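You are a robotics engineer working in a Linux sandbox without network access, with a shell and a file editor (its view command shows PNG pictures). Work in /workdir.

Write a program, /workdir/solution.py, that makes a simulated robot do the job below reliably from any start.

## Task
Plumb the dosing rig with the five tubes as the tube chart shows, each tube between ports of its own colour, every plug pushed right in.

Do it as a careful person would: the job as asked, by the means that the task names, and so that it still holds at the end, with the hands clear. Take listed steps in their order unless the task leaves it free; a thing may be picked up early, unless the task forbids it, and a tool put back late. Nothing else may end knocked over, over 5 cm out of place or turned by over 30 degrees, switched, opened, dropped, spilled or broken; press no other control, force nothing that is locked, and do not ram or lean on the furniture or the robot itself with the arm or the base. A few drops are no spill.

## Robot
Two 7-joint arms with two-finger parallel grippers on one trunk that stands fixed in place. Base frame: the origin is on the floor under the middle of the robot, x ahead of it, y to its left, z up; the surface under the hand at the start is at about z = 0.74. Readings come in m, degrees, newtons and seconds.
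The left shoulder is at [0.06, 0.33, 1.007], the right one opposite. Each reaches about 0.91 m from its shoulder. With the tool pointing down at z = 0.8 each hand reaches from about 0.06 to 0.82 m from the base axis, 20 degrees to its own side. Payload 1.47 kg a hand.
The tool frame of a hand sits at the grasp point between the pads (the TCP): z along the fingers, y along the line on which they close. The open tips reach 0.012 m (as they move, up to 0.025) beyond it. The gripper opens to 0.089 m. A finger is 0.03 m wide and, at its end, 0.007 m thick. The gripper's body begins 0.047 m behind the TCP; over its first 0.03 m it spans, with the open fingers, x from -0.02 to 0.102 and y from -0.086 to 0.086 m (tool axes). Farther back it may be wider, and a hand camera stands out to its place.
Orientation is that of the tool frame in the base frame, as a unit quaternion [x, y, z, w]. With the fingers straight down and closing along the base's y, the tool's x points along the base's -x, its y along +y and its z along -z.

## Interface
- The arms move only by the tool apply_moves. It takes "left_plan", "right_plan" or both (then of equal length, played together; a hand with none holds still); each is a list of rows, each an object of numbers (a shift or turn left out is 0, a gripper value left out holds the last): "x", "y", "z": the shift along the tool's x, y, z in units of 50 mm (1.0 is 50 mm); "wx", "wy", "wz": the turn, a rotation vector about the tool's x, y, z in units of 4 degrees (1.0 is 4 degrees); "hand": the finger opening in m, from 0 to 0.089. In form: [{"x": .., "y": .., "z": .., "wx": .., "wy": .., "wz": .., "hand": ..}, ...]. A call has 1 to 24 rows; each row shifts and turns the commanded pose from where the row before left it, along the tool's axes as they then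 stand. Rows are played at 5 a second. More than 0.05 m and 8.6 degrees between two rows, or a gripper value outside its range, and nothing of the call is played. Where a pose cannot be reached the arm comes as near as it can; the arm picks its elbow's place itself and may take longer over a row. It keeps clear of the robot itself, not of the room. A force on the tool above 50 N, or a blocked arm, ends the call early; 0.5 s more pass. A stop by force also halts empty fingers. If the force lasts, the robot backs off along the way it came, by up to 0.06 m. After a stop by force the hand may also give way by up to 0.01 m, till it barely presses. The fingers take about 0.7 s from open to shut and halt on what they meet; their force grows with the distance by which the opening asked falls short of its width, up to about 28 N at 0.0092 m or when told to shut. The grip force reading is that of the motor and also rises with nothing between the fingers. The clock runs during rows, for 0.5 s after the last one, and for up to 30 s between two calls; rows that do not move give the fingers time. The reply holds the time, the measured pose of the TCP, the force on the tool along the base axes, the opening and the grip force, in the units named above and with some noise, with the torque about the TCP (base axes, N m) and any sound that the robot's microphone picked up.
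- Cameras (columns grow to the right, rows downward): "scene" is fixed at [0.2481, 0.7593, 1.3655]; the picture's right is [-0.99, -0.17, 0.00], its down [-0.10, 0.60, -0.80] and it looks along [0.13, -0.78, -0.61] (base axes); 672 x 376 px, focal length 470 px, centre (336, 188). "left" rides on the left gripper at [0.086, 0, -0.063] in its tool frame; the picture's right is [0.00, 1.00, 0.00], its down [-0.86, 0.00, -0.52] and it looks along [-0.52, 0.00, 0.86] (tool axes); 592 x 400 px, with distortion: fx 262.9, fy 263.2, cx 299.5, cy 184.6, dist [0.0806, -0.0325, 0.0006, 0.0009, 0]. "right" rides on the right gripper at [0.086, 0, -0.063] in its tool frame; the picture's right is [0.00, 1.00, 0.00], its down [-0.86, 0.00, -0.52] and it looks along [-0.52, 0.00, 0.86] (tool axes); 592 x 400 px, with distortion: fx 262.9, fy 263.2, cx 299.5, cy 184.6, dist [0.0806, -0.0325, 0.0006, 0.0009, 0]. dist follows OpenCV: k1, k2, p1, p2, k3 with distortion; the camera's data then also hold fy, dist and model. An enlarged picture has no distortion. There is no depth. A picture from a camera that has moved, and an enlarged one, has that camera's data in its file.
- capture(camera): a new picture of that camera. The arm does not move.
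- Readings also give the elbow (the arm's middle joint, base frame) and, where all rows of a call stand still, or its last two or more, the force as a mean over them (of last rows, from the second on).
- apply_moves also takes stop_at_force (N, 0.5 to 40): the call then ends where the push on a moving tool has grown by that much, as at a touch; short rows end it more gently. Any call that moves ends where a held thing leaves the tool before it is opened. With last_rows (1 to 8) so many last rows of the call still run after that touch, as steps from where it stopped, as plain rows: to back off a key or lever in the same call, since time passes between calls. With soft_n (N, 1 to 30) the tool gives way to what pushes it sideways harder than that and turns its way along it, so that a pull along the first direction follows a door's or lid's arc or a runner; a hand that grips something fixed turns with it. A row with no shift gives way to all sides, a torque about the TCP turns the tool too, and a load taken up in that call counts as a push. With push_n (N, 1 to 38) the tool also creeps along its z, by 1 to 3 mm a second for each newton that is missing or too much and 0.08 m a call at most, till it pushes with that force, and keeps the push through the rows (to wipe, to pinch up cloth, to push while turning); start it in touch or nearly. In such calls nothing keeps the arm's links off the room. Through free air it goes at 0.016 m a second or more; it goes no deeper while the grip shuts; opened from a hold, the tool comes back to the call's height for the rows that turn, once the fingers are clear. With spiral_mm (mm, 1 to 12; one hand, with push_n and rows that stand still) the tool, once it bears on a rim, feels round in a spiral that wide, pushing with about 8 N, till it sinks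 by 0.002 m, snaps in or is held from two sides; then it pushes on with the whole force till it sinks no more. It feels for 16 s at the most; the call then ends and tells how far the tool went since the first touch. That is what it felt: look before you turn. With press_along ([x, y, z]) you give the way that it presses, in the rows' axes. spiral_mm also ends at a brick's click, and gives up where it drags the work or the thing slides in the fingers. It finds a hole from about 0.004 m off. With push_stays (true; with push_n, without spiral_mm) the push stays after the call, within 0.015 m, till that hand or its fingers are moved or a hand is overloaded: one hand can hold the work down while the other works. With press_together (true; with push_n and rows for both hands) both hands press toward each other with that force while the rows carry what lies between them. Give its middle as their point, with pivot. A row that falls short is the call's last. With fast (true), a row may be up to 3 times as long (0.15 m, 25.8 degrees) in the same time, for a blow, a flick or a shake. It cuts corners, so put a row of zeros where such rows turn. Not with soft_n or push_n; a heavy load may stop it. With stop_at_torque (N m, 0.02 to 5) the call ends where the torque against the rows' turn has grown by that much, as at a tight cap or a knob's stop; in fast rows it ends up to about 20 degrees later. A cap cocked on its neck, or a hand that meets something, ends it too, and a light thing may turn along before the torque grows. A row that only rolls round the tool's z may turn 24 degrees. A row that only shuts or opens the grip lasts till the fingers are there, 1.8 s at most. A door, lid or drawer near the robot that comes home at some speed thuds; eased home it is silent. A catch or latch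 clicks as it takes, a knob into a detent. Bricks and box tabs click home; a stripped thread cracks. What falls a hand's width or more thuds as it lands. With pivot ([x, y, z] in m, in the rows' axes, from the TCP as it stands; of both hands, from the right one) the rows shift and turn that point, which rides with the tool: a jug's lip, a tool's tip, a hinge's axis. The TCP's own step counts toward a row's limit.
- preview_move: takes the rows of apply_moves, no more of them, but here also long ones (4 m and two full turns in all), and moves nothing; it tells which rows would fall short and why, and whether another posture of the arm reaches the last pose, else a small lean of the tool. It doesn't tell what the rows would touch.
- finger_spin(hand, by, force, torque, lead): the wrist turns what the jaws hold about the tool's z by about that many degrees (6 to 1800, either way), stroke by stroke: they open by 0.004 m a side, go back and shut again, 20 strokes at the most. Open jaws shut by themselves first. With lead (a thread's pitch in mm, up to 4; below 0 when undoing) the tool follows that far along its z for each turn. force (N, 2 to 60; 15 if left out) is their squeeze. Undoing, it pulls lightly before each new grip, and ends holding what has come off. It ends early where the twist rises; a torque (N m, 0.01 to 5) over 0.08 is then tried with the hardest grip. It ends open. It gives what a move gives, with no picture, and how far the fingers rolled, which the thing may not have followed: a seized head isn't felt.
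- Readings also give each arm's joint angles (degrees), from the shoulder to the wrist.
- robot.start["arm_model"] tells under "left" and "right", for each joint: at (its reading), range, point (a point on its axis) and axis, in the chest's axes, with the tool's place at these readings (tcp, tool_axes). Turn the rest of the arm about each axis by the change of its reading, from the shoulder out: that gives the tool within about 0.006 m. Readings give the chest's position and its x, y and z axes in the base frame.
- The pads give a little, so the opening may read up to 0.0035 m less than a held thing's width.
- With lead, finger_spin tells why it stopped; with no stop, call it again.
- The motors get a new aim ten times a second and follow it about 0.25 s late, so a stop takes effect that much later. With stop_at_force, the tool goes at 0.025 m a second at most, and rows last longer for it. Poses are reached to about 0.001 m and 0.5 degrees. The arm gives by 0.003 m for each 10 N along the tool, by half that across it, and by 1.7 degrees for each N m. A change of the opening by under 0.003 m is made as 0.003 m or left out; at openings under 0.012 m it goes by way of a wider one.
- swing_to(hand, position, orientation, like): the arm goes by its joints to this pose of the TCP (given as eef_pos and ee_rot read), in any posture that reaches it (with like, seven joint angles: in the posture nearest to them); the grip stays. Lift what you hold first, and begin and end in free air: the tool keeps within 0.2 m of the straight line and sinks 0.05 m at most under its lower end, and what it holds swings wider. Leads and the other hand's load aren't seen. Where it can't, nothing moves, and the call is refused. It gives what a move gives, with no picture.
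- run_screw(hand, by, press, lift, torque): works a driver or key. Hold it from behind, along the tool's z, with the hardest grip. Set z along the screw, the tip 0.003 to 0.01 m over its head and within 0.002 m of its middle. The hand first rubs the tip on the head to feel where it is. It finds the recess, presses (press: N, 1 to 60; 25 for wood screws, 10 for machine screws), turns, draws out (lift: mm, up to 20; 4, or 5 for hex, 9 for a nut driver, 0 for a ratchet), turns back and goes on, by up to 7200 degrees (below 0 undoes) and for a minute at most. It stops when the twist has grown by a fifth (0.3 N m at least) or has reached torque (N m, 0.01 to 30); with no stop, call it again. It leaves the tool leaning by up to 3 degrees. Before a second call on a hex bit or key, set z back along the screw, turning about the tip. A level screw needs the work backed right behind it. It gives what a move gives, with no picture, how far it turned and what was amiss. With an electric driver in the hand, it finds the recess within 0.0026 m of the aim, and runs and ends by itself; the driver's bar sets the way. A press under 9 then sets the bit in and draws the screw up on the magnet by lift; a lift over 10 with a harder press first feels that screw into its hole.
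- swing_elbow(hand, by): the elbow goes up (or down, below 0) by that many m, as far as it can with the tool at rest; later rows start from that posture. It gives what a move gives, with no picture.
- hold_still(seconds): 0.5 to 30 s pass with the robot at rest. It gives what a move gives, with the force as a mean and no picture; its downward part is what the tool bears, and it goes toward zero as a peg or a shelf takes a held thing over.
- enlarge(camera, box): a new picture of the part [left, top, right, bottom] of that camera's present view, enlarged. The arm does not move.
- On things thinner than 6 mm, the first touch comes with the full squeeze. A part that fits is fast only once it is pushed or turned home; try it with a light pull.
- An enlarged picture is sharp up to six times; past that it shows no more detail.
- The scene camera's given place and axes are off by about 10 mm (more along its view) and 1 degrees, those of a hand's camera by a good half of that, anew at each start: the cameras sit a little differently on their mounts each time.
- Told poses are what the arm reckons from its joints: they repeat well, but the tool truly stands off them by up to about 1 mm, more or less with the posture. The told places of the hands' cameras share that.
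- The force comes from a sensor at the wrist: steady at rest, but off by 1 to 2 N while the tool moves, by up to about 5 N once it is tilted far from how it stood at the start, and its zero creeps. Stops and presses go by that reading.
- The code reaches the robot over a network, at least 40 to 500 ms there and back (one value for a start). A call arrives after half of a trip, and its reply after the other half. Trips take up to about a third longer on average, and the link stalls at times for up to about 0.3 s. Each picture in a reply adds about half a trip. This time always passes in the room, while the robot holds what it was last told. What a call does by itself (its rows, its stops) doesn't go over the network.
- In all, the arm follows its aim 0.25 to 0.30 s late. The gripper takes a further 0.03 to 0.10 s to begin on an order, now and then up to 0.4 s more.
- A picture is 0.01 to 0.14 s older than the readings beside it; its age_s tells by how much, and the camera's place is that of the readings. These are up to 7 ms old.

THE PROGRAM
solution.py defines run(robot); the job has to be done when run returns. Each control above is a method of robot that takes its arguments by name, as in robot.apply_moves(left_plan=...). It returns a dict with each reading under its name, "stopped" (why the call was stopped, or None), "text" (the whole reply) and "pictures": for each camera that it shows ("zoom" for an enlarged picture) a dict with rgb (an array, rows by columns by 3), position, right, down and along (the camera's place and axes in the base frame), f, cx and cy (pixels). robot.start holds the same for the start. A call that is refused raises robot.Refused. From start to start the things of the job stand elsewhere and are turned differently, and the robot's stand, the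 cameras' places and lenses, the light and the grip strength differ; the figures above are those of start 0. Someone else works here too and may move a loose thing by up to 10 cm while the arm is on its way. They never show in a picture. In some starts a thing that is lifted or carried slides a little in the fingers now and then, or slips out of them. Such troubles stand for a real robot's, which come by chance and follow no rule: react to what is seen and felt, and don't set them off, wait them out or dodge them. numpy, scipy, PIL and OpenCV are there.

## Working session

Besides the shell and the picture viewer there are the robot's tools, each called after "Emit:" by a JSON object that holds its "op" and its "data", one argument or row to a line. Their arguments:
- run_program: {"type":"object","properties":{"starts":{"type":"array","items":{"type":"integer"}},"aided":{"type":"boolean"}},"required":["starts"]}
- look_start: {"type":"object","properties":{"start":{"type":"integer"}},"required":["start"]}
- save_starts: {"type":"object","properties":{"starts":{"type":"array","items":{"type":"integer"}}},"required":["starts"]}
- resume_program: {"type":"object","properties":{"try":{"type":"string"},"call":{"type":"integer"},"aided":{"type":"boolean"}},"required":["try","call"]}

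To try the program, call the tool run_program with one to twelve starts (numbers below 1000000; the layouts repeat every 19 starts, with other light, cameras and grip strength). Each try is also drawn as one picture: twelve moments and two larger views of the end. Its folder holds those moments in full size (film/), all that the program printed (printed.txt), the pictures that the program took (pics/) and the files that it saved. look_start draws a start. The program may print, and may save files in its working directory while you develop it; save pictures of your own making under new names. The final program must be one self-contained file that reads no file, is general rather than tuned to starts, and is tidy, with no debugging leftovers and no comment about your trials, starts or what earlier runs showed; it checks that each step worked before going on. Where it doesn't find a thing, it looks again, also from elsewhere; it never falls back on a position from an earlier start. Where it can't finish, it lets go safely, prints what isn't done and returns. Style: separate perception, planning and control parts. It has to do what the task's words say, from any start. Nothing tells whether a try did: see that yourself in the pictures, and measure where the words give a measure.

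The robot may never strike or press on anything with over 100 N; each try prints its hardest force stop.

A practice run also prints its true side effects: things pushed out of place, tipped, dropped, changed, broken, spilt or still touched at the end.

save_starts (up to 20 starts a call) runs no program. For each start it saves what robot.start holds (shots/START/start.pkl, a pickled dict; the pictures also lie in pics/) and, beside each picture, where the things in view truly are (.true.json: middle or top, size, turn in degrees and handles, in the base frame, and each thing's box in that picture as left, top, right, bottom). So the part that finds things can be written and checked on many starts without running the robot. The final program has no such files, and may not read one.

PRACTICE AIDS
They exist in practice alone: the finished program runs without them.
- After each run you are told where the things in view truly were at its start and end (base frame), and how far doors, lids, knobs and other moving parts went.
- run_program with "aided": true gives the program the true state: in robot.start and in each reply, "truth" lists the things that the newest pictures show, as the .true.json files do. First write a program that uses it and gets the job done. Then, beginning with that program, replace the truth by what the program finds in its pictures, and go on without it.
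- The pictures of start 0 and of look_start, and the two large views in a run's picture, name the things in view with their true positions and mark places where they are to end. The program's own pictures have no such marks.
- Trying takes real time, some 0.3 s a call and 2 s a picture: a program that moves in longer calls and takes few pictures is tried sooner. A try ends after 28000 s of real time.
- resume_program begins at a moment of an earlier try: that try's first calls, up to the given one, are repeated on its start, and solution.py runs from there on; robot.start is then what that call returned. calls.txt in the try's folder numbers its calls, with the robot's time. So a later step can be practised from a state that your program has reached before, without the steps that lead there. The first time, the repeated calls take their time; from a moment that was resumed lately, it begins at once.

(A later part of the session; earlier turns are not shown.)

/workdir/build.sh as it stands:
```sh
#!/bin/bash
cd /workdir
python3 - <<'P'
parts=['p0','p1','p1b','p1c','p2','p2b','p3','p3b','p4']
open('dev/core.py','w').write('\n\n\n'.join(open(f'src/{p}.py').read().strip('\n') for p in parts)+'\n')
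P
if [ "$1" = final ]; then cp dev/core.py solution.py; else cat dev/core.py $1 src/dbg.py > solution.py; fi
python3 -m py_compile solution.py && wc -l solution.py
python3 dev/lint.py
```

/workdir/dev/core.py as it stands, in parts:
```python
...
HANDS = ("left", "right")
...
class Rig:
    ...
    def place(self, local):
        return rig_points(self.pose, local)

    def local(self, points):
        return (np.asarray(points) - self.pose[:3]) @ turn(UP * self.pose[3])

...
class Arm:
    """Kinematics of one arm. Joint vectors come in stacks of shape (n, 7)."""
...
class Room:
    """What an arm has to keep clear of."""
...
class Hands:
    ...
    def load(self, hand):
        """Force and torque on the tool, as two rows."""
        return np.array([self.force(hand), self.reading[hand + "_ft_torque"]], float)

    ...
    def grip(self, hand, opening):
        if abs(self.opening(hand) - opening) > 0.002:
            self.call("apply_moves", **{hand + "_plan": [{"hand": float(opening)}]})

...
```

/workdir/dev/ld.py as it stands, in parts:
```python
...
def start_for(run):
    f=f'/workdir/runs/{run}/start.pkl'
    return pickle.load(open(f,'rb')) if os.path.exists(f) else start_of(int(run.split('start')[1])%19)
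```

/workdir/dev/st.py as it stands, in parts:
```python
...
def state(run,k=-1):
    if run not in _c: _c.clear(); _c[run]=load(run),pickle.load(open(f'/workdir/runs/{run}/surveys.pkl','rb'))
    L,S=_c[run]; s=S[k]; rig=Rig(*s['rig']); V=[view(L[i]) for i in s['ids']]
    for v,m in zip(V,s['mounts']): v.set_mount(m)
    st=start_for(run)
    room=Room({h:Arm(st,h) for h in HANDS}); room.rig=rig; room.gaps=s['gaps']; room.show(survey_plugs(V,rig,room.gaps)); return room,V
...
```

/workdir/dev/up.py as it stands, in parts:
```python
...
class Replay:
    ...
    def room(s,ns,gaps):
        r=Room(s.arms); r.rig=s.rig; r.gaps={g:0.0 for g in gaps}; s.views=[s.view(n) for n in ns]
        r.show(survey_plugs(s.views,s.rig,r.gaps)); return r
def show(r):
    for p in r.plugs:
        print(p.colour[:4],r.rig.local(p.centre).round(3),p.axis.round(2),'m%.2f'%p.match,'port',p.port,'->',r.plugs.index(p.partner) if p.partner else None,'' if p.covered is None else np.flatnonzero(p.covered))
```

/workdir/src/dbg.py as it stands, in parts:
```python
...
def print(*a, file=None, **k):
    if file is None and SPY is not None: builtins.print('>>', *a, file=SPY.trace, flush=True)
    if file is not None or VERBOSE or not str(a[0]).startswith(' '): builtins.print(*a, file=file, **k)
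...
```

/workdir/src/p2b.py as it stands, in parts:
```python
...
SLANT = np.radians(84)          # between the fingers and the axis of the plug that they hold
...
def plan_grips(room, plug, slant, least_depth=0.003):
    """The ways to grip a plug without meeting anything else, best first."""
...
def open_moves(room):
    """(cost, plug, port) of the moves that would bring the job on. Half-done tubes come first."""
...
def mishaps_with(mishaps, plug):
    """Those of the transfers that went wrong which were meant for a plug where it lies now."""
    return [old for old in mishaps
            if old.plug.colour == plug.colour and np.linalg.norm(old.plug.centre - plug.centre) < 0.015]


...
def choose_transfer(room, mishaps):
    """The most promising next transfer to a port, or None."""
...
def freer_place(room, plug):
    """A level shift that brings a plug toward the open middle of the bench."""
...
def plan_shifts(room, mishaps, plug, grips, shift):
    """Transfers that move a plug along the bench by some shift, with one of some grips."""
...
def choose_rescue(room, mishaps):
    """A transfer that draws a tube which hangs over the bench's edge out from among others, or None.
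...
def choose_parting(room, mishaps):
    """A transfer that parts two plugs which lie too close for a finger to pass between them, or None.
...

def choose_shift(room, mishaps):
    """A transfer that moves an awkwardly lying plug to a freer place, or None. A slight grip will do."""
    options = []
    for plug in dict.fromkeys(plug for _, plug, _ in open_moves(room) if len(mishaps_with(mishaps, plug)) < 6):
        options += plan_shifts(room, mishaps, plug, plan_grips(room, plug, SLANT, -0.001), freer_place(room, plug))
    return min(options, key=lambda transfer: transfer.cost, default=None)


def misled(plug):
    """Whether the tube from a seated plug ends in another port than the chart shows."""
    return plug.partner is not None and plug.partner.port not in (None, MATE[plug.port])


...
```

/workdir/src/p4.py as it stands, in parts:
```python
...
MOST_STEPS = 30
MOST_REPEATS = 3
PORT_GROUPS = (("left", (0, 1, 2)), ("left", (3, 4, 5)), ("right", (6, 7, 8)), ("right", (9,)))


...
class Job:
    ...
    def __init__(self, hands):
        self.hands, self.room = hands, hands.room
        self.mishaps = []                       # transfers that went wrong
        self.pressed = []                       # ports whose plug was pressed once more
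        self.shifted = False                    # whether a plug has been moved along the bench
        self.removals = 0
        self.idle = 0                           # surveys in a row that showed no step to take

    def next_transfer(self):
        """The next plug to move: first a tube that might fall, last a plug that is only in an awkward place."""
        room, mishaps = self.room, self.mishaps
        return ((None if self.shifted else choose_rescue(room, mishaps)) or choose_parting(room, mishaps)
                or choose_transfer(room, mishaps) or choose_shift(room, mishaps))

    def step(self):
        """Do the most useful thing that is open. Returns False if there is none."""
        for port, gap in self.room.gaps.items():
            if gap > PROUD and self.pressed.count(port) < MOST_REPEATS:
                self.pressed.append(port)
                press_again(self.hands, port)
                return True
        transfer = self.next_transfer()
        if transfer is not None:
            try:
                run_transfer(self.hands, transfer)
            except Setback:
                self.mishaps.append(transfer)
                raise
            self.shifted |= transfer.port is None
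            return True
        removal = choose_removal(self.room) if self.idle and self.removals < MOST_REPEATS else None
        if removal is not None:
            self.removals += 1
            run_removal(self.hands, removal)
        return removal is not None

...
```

```bash
cd /workdir; python3 - <<'P'
import glob,re,numpy as np
R=[]
for f in sorted(glob.glob('/workdir/runs/*/trace.txt')):
    run=f.split('/')[-2]
    if int(run[:3])<26: continue
    cur=None
    for l in list(open(f))+['SURVEY 99']:
        if l.startswith('SURVEY') or l.startswith('TRANSFER'):
            if cur: R.append(cur)
            cur=None
            if l.startswith('TRANSFER'):
                m=re.search(r'cost (-?[\d.]+) grip ([\d.]+)',l); cur=[float(m.group(1)),float(m.group(2)),'',run,l.strip()[9:]]
        elif cur and l.startswith('>> setback'): cur[2]=l[11:60].strip()
print(len(R))
for lo,hi in ((-9,2),(2,4),(4,6),(6,8),(8,10),(10,99)):
    S=[r for r in R if lo<=r[0]<hi]; print('cost',lo,hi,len(S),sum(bool(r[2]) and 'slipped' not in r[2] for r in S))
for lo,hi in ((0,1),(1,2),(2,3),(3,5),(5,99)):
    S=[r for r in R if lo<=r[1]<hi]; print('grip',lo,hi,len(S),sum(bool(r[2]) and 'slipped' not in r[2] for r in S))
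for r in R:
    if r[0]>=8 or r[1]>=2.2 or 'None' in r[4]: print(r[3],r[4],'|',r[2])
P
```

```text
599
cost -9 2 327 8
cost 2 4 168 3
cost 4 6 44 0
cost 6 8 35 5
cost 8 10 6 6
cost 10 99 19 13
grip 0 1 501 13
grip 1 2 50 1
grip 2 3 12 2
grip 3 5 10 1
grip 5 99 26 18
026_start27 r b [-0.12  0.14  0.02] dip 37 -> 1 cost 4.8 grip 4.5 sl 89 d7.3 o34 az 0 (0, 0) | 
026_start32 l g [-0.08 -0.22  0.02] dip 32 -> 6 cost 5.7 grip 5.2 sl 80 d9.6 o34 az -12 (0, 0) | 
026_start32 r b [-0.1   0.2   0.02] dip 32 -> 1 cost 5.2 grip 5.0 sl 84 d3.5 o25 az 0 (0, 0) | 
026_start37 r y [-0.06  0.22  0.01] dip 0 -> 9 cost 18.1 grip 8.8 sl 89 d3.2 o25 az -24 (4, 1) | 
026_start56 r y [-0.06  0.22  0.01] dip -6 -> None cost 3.4 grip 3.1 sl 89 d-0.2 o25 az 0 | 
027_start27 l y [-0.03 -0.1   0.02] dip 46 -> None cost 6.0 grip 5.8 sl 89 d0.3 o21 az 0 | 
027_start27 l y [-0.05 -0.1   0.02] dip 28 -> 8 cost 2.8 grip 2.5 sl 80 d4.9 o25 az 0 (0, 0) | 
027_start34 r y [-0.03 -0.12  0.02] dip 53 -> None cost 3.7 grip 3.6 sl 89 d1.3 o34 az 0 | 
030_start109 l b [-0.19  0.15  0.01] dip -1 -> None cost 0.5 grip 0.3 sl 84 d4.9 o34 az 0 | 
030_start109 r b [-0.08  0.31  0.  ] dip 0 -> None cost 1.6 grip 0.9 sl 84 d2.1 o34 az 0 | 
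030_start109 l b [-0.22  0.04  0.01] dip 0 -> None cost 0.3 grip 0.2 sl 84 d5.6 o34 az 0 | 
030_start128 l b [-0.19  0.15  0.01] dip -2 -> None cost 0.4 grip 0.2 sl 84 d5.5 o34 az 0 | 
030_start128 r b [-0.09  0.31  0.01] dip 0 -> None cost 1.0 grip 0.3 sl 84 d5.2 o34 az 0 | 
030_start128 l b [-0.24  0.02  0.01] dip -2 -> None cost 8.3 grip 8.3 sl 84 d5.0 o34 az 0 | the fingers did not get down beside the blue plu
030_start128 r b [-0.09 -0.05  0.02] dip 30 -> 3 cost 3.2 grip 2.3 sl 89 d4.9 o34 az 0 | 
030_start14 l b [-0.19  0.15  0.01] dip -1 -> None cost 0.5 grip 0.3 sl 84 d5.0 o34 az 0 | 
030_start14 r b [-0.09  0.31  0.01] dip 0 -> None cost 0.8 grip 0.3 sl 84 d5.0 o34 az 0 | 
030_start14 r b [-0.08 -0.04  0.02] dip 43 -> 3 cost 5.8 grip 5.5 sl 70 d4.3 o34 az 0 | 
030_start71 l b [-0.19  0.15  0.01] dip -2 -> None cost 0.4 grip 0.3 sl 84 d5.3 o34 az 0 | 
030_start71 r b [-0.09  0.31  0.01] dip -1 -> None cost 0.7 grip 0.3 sl 84 d4.5 o34 az 0 | 
030_start71 l g [-0.25  0.    0.01] dip -3 -> None cost 0.5 grip 0.4 sl 84 d3.9 o34 az 0 | 
030_start90 l b [-0.19  0.15  0.01] dip -2 -> None cost 0.4 grip 0.3 sl 84 d4.9 o34 az 0 | 
030_start90 r b [-0.09  0.31  0.01] dip -2 -> None cost 0.8 grip 0.3 sl 84 d4.6 o34 az 0 | 
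030_start90 l b [-0.22  0.03  0.01] dip -3 -> None cost 0.4 grip 0.3 sl 84 d4.6 o34 az 0 | 
031_start109 l b [-0.19  0.15  0.01] dip -2 -> None cost 0.4 grip 0.3 sl 84 d5.3 o34 az 0 | 
031_start128 l b [-0.19  0.15  0.01] dip -1 -> None cost 0.5 grip 0.3 sl 84 d4.6 o34 az 0 | 
031_start128 r g [-0.26 -0.09  0.01] dip -13 -> 2 cost 10.0 grip 7.9 sl 84 d4.5 o34 az -12 | 
031_start33 l b [-0.19  0.15  0.01] dip -2 -> None cost 0.5 grip 0.3 sl 84 d4.5 o34 az 0 | 
031_start33 l g [-0.25 -0.09  0.01] dip -3 -> 2 cost 10.0 grip 8.3 sl 84 d4.6 o34 az -36 | the fingers did not get down beside the green pl
031_start33 r b [-0.17  0.21  0.01] dip -3 -> 1 cost 11.9 grip 9.7 sl 84 d4.8 o34 az 24 | the fingers did not get down beside the blue plu
031_start33 r b [-0.26 -0.08  0.01] dip -3 -> 3 cost 13.1 grip 11.1 sl 84 d5.2 o34 az -12 | the fingers did not get down beside the blue plu
031_start33 r g [-0.25 -0.09  0.01] dip -3 -> 2 cost 10.5 grip 8.7 sl 84 d4.8 o34 az -12 | the fingers did not get down beside the green pl
031_start33 l g [-0.16  0.2   0.01] dip -3 -> 0 cost 17.7 grip 13.2 sl 84 d5.4 o34 az 36 | the fingers did not get down beside the green pl
031_start33 r b [-0.17  0.21  0.01] dip -3 -> 1 cost 12.5 grip 10.5 sl 84 d5.7 o34 az 12 | the fingers did not get down beside the blue plu
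031_start33 l g [-0.25 -0.09  0.01] dip -5 -> 2 cost 9.9 grip 8.3 sl 84 d5.4 o34 az -36 | the fingers did not get down beside the green pl
031_start33 r b [-0.26 -0.08  0.01] dip -4 -> 3 cost 13.3 grip 11.3 sl 84 d5.5 o34 az -12 | the fingers did not get down beside the blue plu
031_start33 r g [-0.16  0.2   0.01] dip -3 -> 0 cost 16.2 grip 12.2 sl 84 d4.4 o34 az 12 | the fingers did not get down beside the green pl
031_start33 l g [-0.16  0.2   0.01] dip -3 -> 2 cost 13.4 grip 10.4 sl 84 d5.3 o34 az -36 | the fingers did not get down beside the green pl
031_start33 l b [-0.17  0.21  0.01] dip -3 -> 1 cost 12.5 grip 9.1 sl 84 d3.0 o34 az 50 | the fingers did not get down beside the blue plu
031_start33 r g [-0.25 -0.09  0.01] dip -1 -> 2 cost 11.8 grip 9.3 sl 89 d3.8 o34 az -12 | the fingers did not get down beside the green pl
031_start33 l b [-0.26 -0.08  0.01] dip -2 -> 3 cost 15.5 grip 12.0 sl 84 d5.4 o34 az -24 | the fingers did not get down beside the blue plu
031_start71 l b [-0.19  0.15  0.01] dip -2 -> None cost 0.4 grip 0.3 sl 84 d4.8 o34 az 0 | 
031_start71 r b [-0.08 -0.04  0.02] dip 30 -> 3 cost 3.2 grip 2.7 sl 84 d3.9 o34 az 0 | 
031_start90 l b [-0.19  0.15  0.01] dip -1 -> None cost 0.4 grip 0.2 sl 84 d5.7 o34 az 0 | 
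031_start90 r b [-0.09 -0.04  0.02] dip 31 -> 3 cost 3.7 grip 3.2 sl 84 d4.1 o25 az 0 | 
032_start33 l g [-0.25 -0.09  0.01] dip -3 -> 2 cost 9.9 grip 8.3 sl 84 d4.4 o34 az -36 | the fingers did not get down beside the green pl
032_start33 r g [-0.25 -0.09  0.01] dip -4 -> None cost 3.0 grip 0.0 sl 90 d7.0 o8 az 0 | 
033_start14 l b [-0.19  0.15  0.01] dip -1 -> None cost 0.4 grip 0.3 sl 84 d5.2 o34 az 0 | 
033_start147 l b [-0.19  0.15  0.01] dip -1 -> None cost 0.5 grip 0.3 sl 84 d5.0 o34 az 0 | 
033_start147 r b [-0.23  0.25  0.01] dip -3 -> 5 cost 8.6 grip 6.8 sl 84 d4.5 o34 az 36 | the fingers did not close squarely on the blue p
033_start147 r y [-0.08 -0.06  0.01] dip -2 -> 9 cost 13.6 grip 5.9 sl 84 d4.5 o25 az -36 | 
033_start166 l b [-0.19  0.15  0.01] dip -2 -> None cost 0.5 grip 0.3 sl 84 d4.6 o34 az 0 | 
033_start166 l g [-0.26 -0.09  0.01] dip -13 -> 2 cost 10.1 grip 8.3 sl 84 d5.0 o34 az -36 | the fingers did not get down beside the green pl
033_start166 r g [-0.26 -0.09  0.01] dip -2 -> None cost 1.7 grip 0.0 sl 90 d7.0 o8 az 0 | 
033_start190 l y [-0.03 -0.43  0.02] dip 27 -> 9 cost 2.8 grip 2.3 sl 70 d8.9 o25 az 0 | 
033_start194 r y [-0.05 -0.18  0.01] dip -1 -> 9 cost 11.7 grip 3.2 sl 89 d3.3 o25 az 0 | 
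033_start208 r b [-0.11 -0.05  0.02] dip 38 -> 3 cost 4.3 grip 2.4 sl 84 d6.2 o34 az 0 | 
033_start208 r y [-0.06  0.22  0.01] dip -6 -> 9 cost 13.8 grip 4.5 sl 89 d3.0 o21 az -24 | 
033_start33 l b [-0.19  0.15  0.01] dip -2 -> None cost 0.4 grip 0.3 sl 84 d4.8 o34 az 0 | 
033_start52 l b [-0.19  0.15  0.01] dip -2 -> None cost 0.5 grip 0.3 sl 84 d4.6 o34 az 0 | 
033_start52 r b [-0.21  0.19  0.01] dip -3 -> 5 cost 4.0 grip 2.3 sl 84 d4.5 o21 az 36 | 
033_start52 r y [-0.08 -0.06  0.01] dip -4 -> 9 cost 12.8 grip 5.9 sl 84 d4.9 o25 az -50 | 
034_start192 l g [-0.14  0.14  0.01] dip -1 -> None cost 0.7 grip 0.3 sl 84 d4.6 o34 az 0 | 
034_start196 r y [-0.08  0.12  0.01] dip -2 -> 9 cost 6.1 grip 2.4 sl 84 d4.4 o25 az -50 | the fingers did not get down beside the yellow p
034_start196 r y [-0.05 -0.19  0.01] dip -3 -> 9 cost 9.4 grip 7.0 sl 84 d4.3 o21 az -50 | the fingers did not get down beside the yellow p
034_start196 r y [-0.08  0.12  0.01] dip -1 -> 9 cost 6.1 grip 2.5 sl 84 d4.4 o25 az -50 | the fingers did not get down beside the yellow p
034_start196 r y [-0.05 -0.19  0.01] dip -4 -> 9 cost 9.3 grip 3.7 sl 89 d3.0 o21 az -24 | the right arm fell short
034_start196 r y [ 0.03 -0.29  0.09] dip -12 -> 9 cost 5.5 grip 3.3 sl 84 d1.6 o34 az -50 | 
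034_start198 l y [-0.03 -0.1   0.02] dip 45 -> None cost 4.9 grip 4.8 sl 89 d0.3 o25 az 0 | 
034_start198 l y [-0.05 -0.1   0.02] dip 29 -> 8 cost 3.0 grip 2.7 sl 80 d4.6 o25 az 0 | 
034_start200 r g [-0.05  0.01  0.02] dip 55 -> None cost 4.3 grip 4.1 sl 89 d0.3 o34 az 0 | 
047_start10000 r y [-0.08  0.12  0.01] dip -2 -> 9 cost 6.2 grip 2.5 sl 84 d4.5 o25 az -50 | 
```

```bash
cd /workdir; python3 - <<'P'
def edit(f,pairs):
    s=open(f).read()
    for a,b in pairs:
        assert s.count(a)==1,a
        s=s.replace(a,b)
    open(f,'w').write(s)
edit('src/p2b.py',[('''def misled(plug):
''','''def ease_transfer(room, mishaps, transfer):
    """The transfer itself or, if it is cramped and awkward, a much easier one that moves its plug to a freer place."""
    if transfer.cost < 8.0 or transfer.grip.cost < 3.0:
        return transfer
    plug = transfer.plug
    shifts = plan_shifts(room, mishaps, plug, plan_grips(room, plug, SLANT), freer_place(room, plug))
    return min([transfer] + shifts, key=lambda option: option.cost + 4.0 * (option.port is None))


def misled(plug):
''')])
edit('src/p4.py',[('''        self.shifted = False                    # whether a plug has been moved along the bench
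''','''        self.shifts = 0                         # how often a plug has been moved along the bench
'''),
('''        return ((None if self.shifted else choose_rescue(room, mishaps)) or choose_parting(room, mishaps)
                or choose_transfer(room, mishaps) or choose_shift(room, mishaps))
''','''        transfer = ((None if self.shifts else choose_rescue(room, mishaps)) or choose_parting(room, mishaps)
                    or choose_transfer(room, mishaps))
        if transfer is None:
            return choose_shift(room, mishaps)
        return transfer if transfer.port is None or self.shifts >= 5 else ease_transfer(room, mishaps, transfer)
'''),
('''            self.shifted |= transfer.port is None
''','''            self.shifts += transfer.port is None
''')])
P
./build.sh final; cat > dev/t83.py <<'P'
from up import *
import st
def tell(r,T): return T and (T.hand[0],T.port,r.rig.local(T.plug.centre).round(3),'cost %.1f grip %.1f sl %d d%.1f'%(T.cost,T.grip.cost,np.degrees(T.grip.slant).round(),T.grip.depth*1e3))
if sys.argv[1]=='0':
    R=Replay('045_start10000'); mis=[]
    for ns in ([566,568,571,573],[588,591,594,596],[612,614,617,620],[612,614,617,620]):
        r=R.room(ns,range(8)); T=choose_transfer(r,mis); E=ease_transfer(r,mis,T)
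        print(tell(r,T),'=>',tell(r,E),r.rig.local(E.plug.centre+freer_place(r,E.plug)),flush=True); mis.append(E)
else:
    S=pickle.load(open('dev/foldedstates.pkl','rb'))
    for key in (('033_start194',8),('033_start208',8),('033_start192',8)):
        rig,gaps,plugs=S[key]; s=start_for(key[0]); r=Room({h:Arm(s,h) for h in HANDS}); r.rig,r.gaps=rig,gaps; r.show(plugs)
        T=choose_transfer(r,[]); E=ease_transfer(r,[],T); print(key,tell(r,T),'=>',tell(r,E),r.rig.local(E.plug.centre+freer_place(r,E.plug)),flush=True)
    for run in ('033_start52','033_start147','031_start128','033_start166'):
        L=open(f'runs/{run}/trace.txt').read().split('\n'); k=None
        for l in L:
            if l.startswith('SURVEY'): k=int(l.split()[1])
            if l.startswith('TRANSFER') and float(l.split('cost ')[1].split()[0])>8:
                r,_=st.state(run,k); T=choose_transfer(r,[]); E=ease_transfer(r,[],T); print(run,k,tell(r,T),'=>',tell(r,E),r.rig.local(E.plug.centre+freer_place(r,E.plug)),flush=True)
P
export OMP_NUM_THREADS=1 OPENBLAS_NUM_THREADS=1; python3 dev/t83.py 0 > dev/o0.txt 2>&1 & python3 dev/t83.py 1 > dev/o1.txt 2>&1; wait; cat dev/o0.txt dev/o1.txt
```

```text
2312 solution.py
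undefined: [] unused: []
unused methods: []
long lines: []
('r', 9, array([-0.078,  0.119,  0.008]), 'cost 6.1 grip 2.4 sl 84 d4.5') => ('r', 9, array([-0.078,  0.119,  0.008]), 'cost 6.1 grip 2.4 sl 84 d4.5') [-0.1284  0.1192  0.0076]
('r', 9, array([-0.045, -0.187,  0.008]), 'cost 9.9 grip 7.5 sl 84 d4.2') => ('r', 9, array([-0.045, -0.187,  0.008]), 'cost 9.9 grip 7.5 sl 84 d4.2') [-0.1252 -0.187   0.0081]
('r', 9, array([-0.078,  0.119,  0.008]), 'cost 6.2 grip 2.5 sl 84 d4.5') => ('r', 9, array([-0.078,  0.119,  0.008]), 'cost 6.2 grip 2.5 sl 84 d4.5') [-0.1281  0.1192  0.0079]
('r', 9, array([-0.045, -0.187,  0.008]), 'cost 9.4 grip 7.1 sl 84 d5.2') => ('l', None, array([-0.045, -0.187,  0.008]), 'cost 4.4 grip 3.2 sl 89 d3.7') [-0.1252 -0.1871  0.0077]
('033_start194', 8) ('r', 9, array([-0.046, -0.18 ,  0.008]), 'cost 12.1 grip 3.2 sl 89 d3.3') => ('l', None, array([-0.046, -0.18 ,  0.008]), 'cost 3.4 grip 3.2 sl 89 d3.3') [-0.126  -0.1797  0.0077]
('033_start208', 8) ('r', 9, array([-0.057,  0.217,  0.009]), 'cost 16.9 grip 4.5 sl 89 d3.0') => ('r', None, array([-0.057,  0.217,  0.009]), 'cost 4.6 grip 4.5 sl 89 d3.0') [-0.1375  0.2174  0.0089]
('033_start192', 8) ('l', 1, array([-0.194, -0.348,  0.008]), 'cost 8.1 grip 0.3 sl 84 d5.1') => ('l', 1, array([-0.194, -0.348,  0.008]), 'cost 8.1 grip 0.3 sl 84 d5.1') [-0.144  -0.2977  0.0079]
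033_start52 10 ('r', 9, array([-0.089,  0.244,  0.008]), 'cost 7.5 grip 0.8 sl 84 d4.4') => ('r', 9, array([-0.089,  0.244,  0.008]), 'cost 7.5 grip 0.8 sl 84 d4.4') [-0.1388  0.1943  0.0075]
033_start147 3 ('r', 5, array([-0.233,  0.248,  0.008]), 'cost 8.6 grip 6.8 sl 84 d4.5') => ('r', 5, array([-0.233,  0.248,  0.008]), 'cost 8.6 grip 6.8 sl 84 d4.5') [-0.1527  0.1977  0.0082]
033_start147 10 ('r', 9, array([-0.089,  0.243,  0.008]), 'cost 7.4 grip 0.9 sl 84 d4.4') => ('r', 9, array([-0.089,  0.243,  0.008]), 'cost 7.4 grip 0.9 sl 84 d4.4') [-0.1394  0.1928  0.008 ]
031_start128 7 ('r', 2, array([-0.255, -0.094,  0.011]), 'cost 10.0 grip 7.9 sl 84 d4.5') => ('r', 2, array([-0.255, -0.094,  0.011]), 'cost 10.0 grip 7.9 sl 84 d4.5') [-0.1752 -0.0937  0.0114]
033_start166 7 ('l', 2, array([-0.255, -0.094,  0.012]), 'cost 10.1 grip 8.3 sl 84 d5.0') => ('l', 2, array([-0.255, -0.094,  0.012]), 'cost 10.1 grip 8.3 sl 84 d5.0') [-0.175  -0.0936  0.0119]
```

```bash
cd /workdir; python3 - <<'P'
def edit(f,pairs):
    s=open(f).read()
    for a,b in pairs:
        assert s.count(a)==1,a
        s=s.replace(a,b)
    open(f,'w').write(s)
edit('src/p2b.py',[('''def choose_shift(room, mishaps):
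    """A transfer that moves an awkwardly lying plug to a freer place, or None. A slight grip will do."""
    options = []
    for plug in dict.fromkeys(plug for _, plug, _ in open_moves(room) if len(mishaps_with(mishaps, plug)) < 6):
        options += plan_shifts(room, mishaps, plug, plan_grips(room, plug, SLANT, -0.001), freer_place(room, plug))
''','''def plan_freeing(room, mishaps, plug):
    """Transfers that move a plug to a freer place. A slight grip will do."""
    return plan_shifts(room, mishaps, plug, plan_grips(room, plug, SLANT, -0.001), freer_place(room, plug))


def choose_shift(room, mishaps):
    """A transfer that moves an awkwardly lying plug to a freer place, or None."""
    options = []
    for plug in dict.fromkeys(plug for _, plug, _ in open_moves(room) if len(mishaps_with(mishaps, plug)) < 6):
        options += plan_freeing(room, mishaps, plug)
'''),
('''    plug = transfer.plug
    shifts = plan_shifts(room, mishaps, plug, plan_grips(room, plug, SLANT), freer_place(room, plug))
    return min([transfer] + shifts, key=lambda option: option.cost + 4.0 * (option.port is None))
''','''    return min([transfer] + plan_freeing(room, mishaps, transfer.plug),
               key=lambda option: option.cost + 4.0 * (option.port is None))
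''')])
edit('src/p4.py',[('''MOST_REPEATS = 3
''','''MOST_REPEATS = 3
MOST_SHIFTS = 5
'''),
('''        return transfer if transfer.port is None or self.shifts >= 5 else ease_transfer(room, mishaps, transfer)
''','''        if transfer.port is None or self.shifts >= MOST_SHIFTS:
            return transfer
        return ease_transfer(room, mishaps, transfer)
''')])
P
./build.sh final
export OMP_NUM_THREADS=1 OPENBLAS_NUM_THREADS=1; python3 dev/t83.py 0 > dev/o0.txt 2>&1 & python3 dev/t83.py 1 > dev/o1.txt 2>&1; wait; cat dev/o0.txt dev/o1.txt; ./build.sh dev/notes.py
```

```text
2319 solution.py
undefined: [] unused: []
unused methods: []
long lines: []
('r', 9, array([-0.078,  0.119,  0.008]), 'cost 6.1 grip 2.4 sl 84 d4.5') => ('r', 9, array([-0.078,  0.119,  0.008]), 'cost 6.1 grip 2.4 sl 84 d4.5') [-0.1284  0.1192  0.0076]
('r', 9, array([-0.045, -0.187,  0.008]), 'cost 9.9 grip 7.5 sl 84 d4.2') => ('l', None, array([-0.045, -0.187,  0.008]), 'cost 2.9 grip 2.7 sl 84 d1.4') [-0.1252 -0.187   0.0081]
('r', 9, array([-0.045, -0.187,  0.008]), 'cost 9.4 grip 7.1 sl 84 d5.2') => ('r', None, array([-0.045, -0.187,  0.008]), 'cost 5.1 grip 2.9 sl 89 d0.7') [-0.1252 -0.1871  0.0077]
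('r', 9, array([-0.078,  0.119,  0.008]), 'cost 6.2 grip 2.5 sl 84 d4.5') => ('r', 9, array([-0.078,  0.119,  0.008]), 'cost 6.2 grip 2.5 sl 84 d4.5') [-0.1281  0.1192  0.0079]
('033_start194', 8) ('r', 9, array([-0.046, -0.18 ,  0.008]), 'cost 12.1 grip 3.2 sl 89 d3.3') => ('r', None, array([-0.046, -0.18 ,  0.008]), 'cost 2.9 grip 2.8 sl 84 d2.0') [-0.126  -0.1797  0.0077]
('033_start208', 8) ('r', 9, array([-0.057,  0.217,  0.009]), 'cost 16.9 grip 4.5 sl 89 d3.0') => ('r', None, array([-0.057,  0.217,  0.009]), 'cost 3.4 grip 3.1 sl 89 d-0.2') [-0.1375  0.2174  0.0089]
('033_start192', 8) ('l', 1, array([-0.194, -0.348,  0.008]), 'cost 8.1 grip 0.3 sl 84 d5.1') => ('l', 1, array([-0.194, -0.348,  0.008]), 'cost 8.1 grip 0.3 sl 84 d5.1') [-0.144  -0.2977  0.0079]
033_start52 10 ('r', 9, array([-0.089,  0.244,  0.008]), 'cost 7.5 grip 0.8 sl 84 d4.4') => ('r', 9, array([-0.089,  0.244,  0.008]), 'cost 7.5 grip 0.8 sl 84 d4.4') [-0.1388  0.1943  0.0075]
033_start147 3 ('r', 5, array([-0.233,  0.248,  0.008]), 'cost 8.6 grip 6.8 sl 84 d4.5') => ('r', 5, array([-0.233,  0.248,  0.008]), 'cost 8.6 grip 6.8 sl 84 d4.5') [-0.1527  0.1977  0.0082]
033_start147 10 ('r', 9, array([-0.089,  0.243,  0.008]), 'cost 7.4 grip 0.9 sl 84 d4.4') => ('r', 9, array([-0.089,  0.243,  0.008]), 'cost 7.4 grip 0.9 sl 84 d4.4') [-0.1394  0.1928  0.008 ]
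031_start128 7 ('r', 2, array([-0.255, -0.094,  0.011]), 'cost 10.0 grip 7.9 sl 84 d4.5') => ('r', None, array([-0.255, -0.094,  0.011]), 'cost 6.0 grip 6.0 sl 70 d1.3') [-0.1752 -0.0937  0.0114]
033_start166 7 ('l', 2, array([-0.255, -0.094,  0.012]), 'cost 10.1 grip 8.3 sl 84 d5.0') => ('l', 2, array([-0.255, -0.094,  0.012]), 'cost 10.1 grip 8.3 sl 84 d5.0') [-0.175  -0.0936  0.0119]
2404 solution.py
undefined: [] unused: ['traceback']
unused methods: []
long lines: [2330, 2331, 2335, 2338, 2341, 2368, 2369, 2372, 2373, 2374, 2388, 2389]
```

```bash
cd /workdir; sed -i 's/option.cost + 4.0 \* (option.port is None)/option.cost + 5.0 * (option.port is None)/' src/p2b.py; grep -n "5.0 \* (option" src/p2b.py; ./build.sh dev/notes.py
```

```text
588:               key=lambda option: option.cost + 5.0 * (option.port is None))
2404 solution.py
undefined: [] unused: ['traceback']
unused methods: []
long lines: [2330, 2331, 2335, 2338, 2341, 2368, 2369, 2372, 2373, 2374, 2388, 2389]
```

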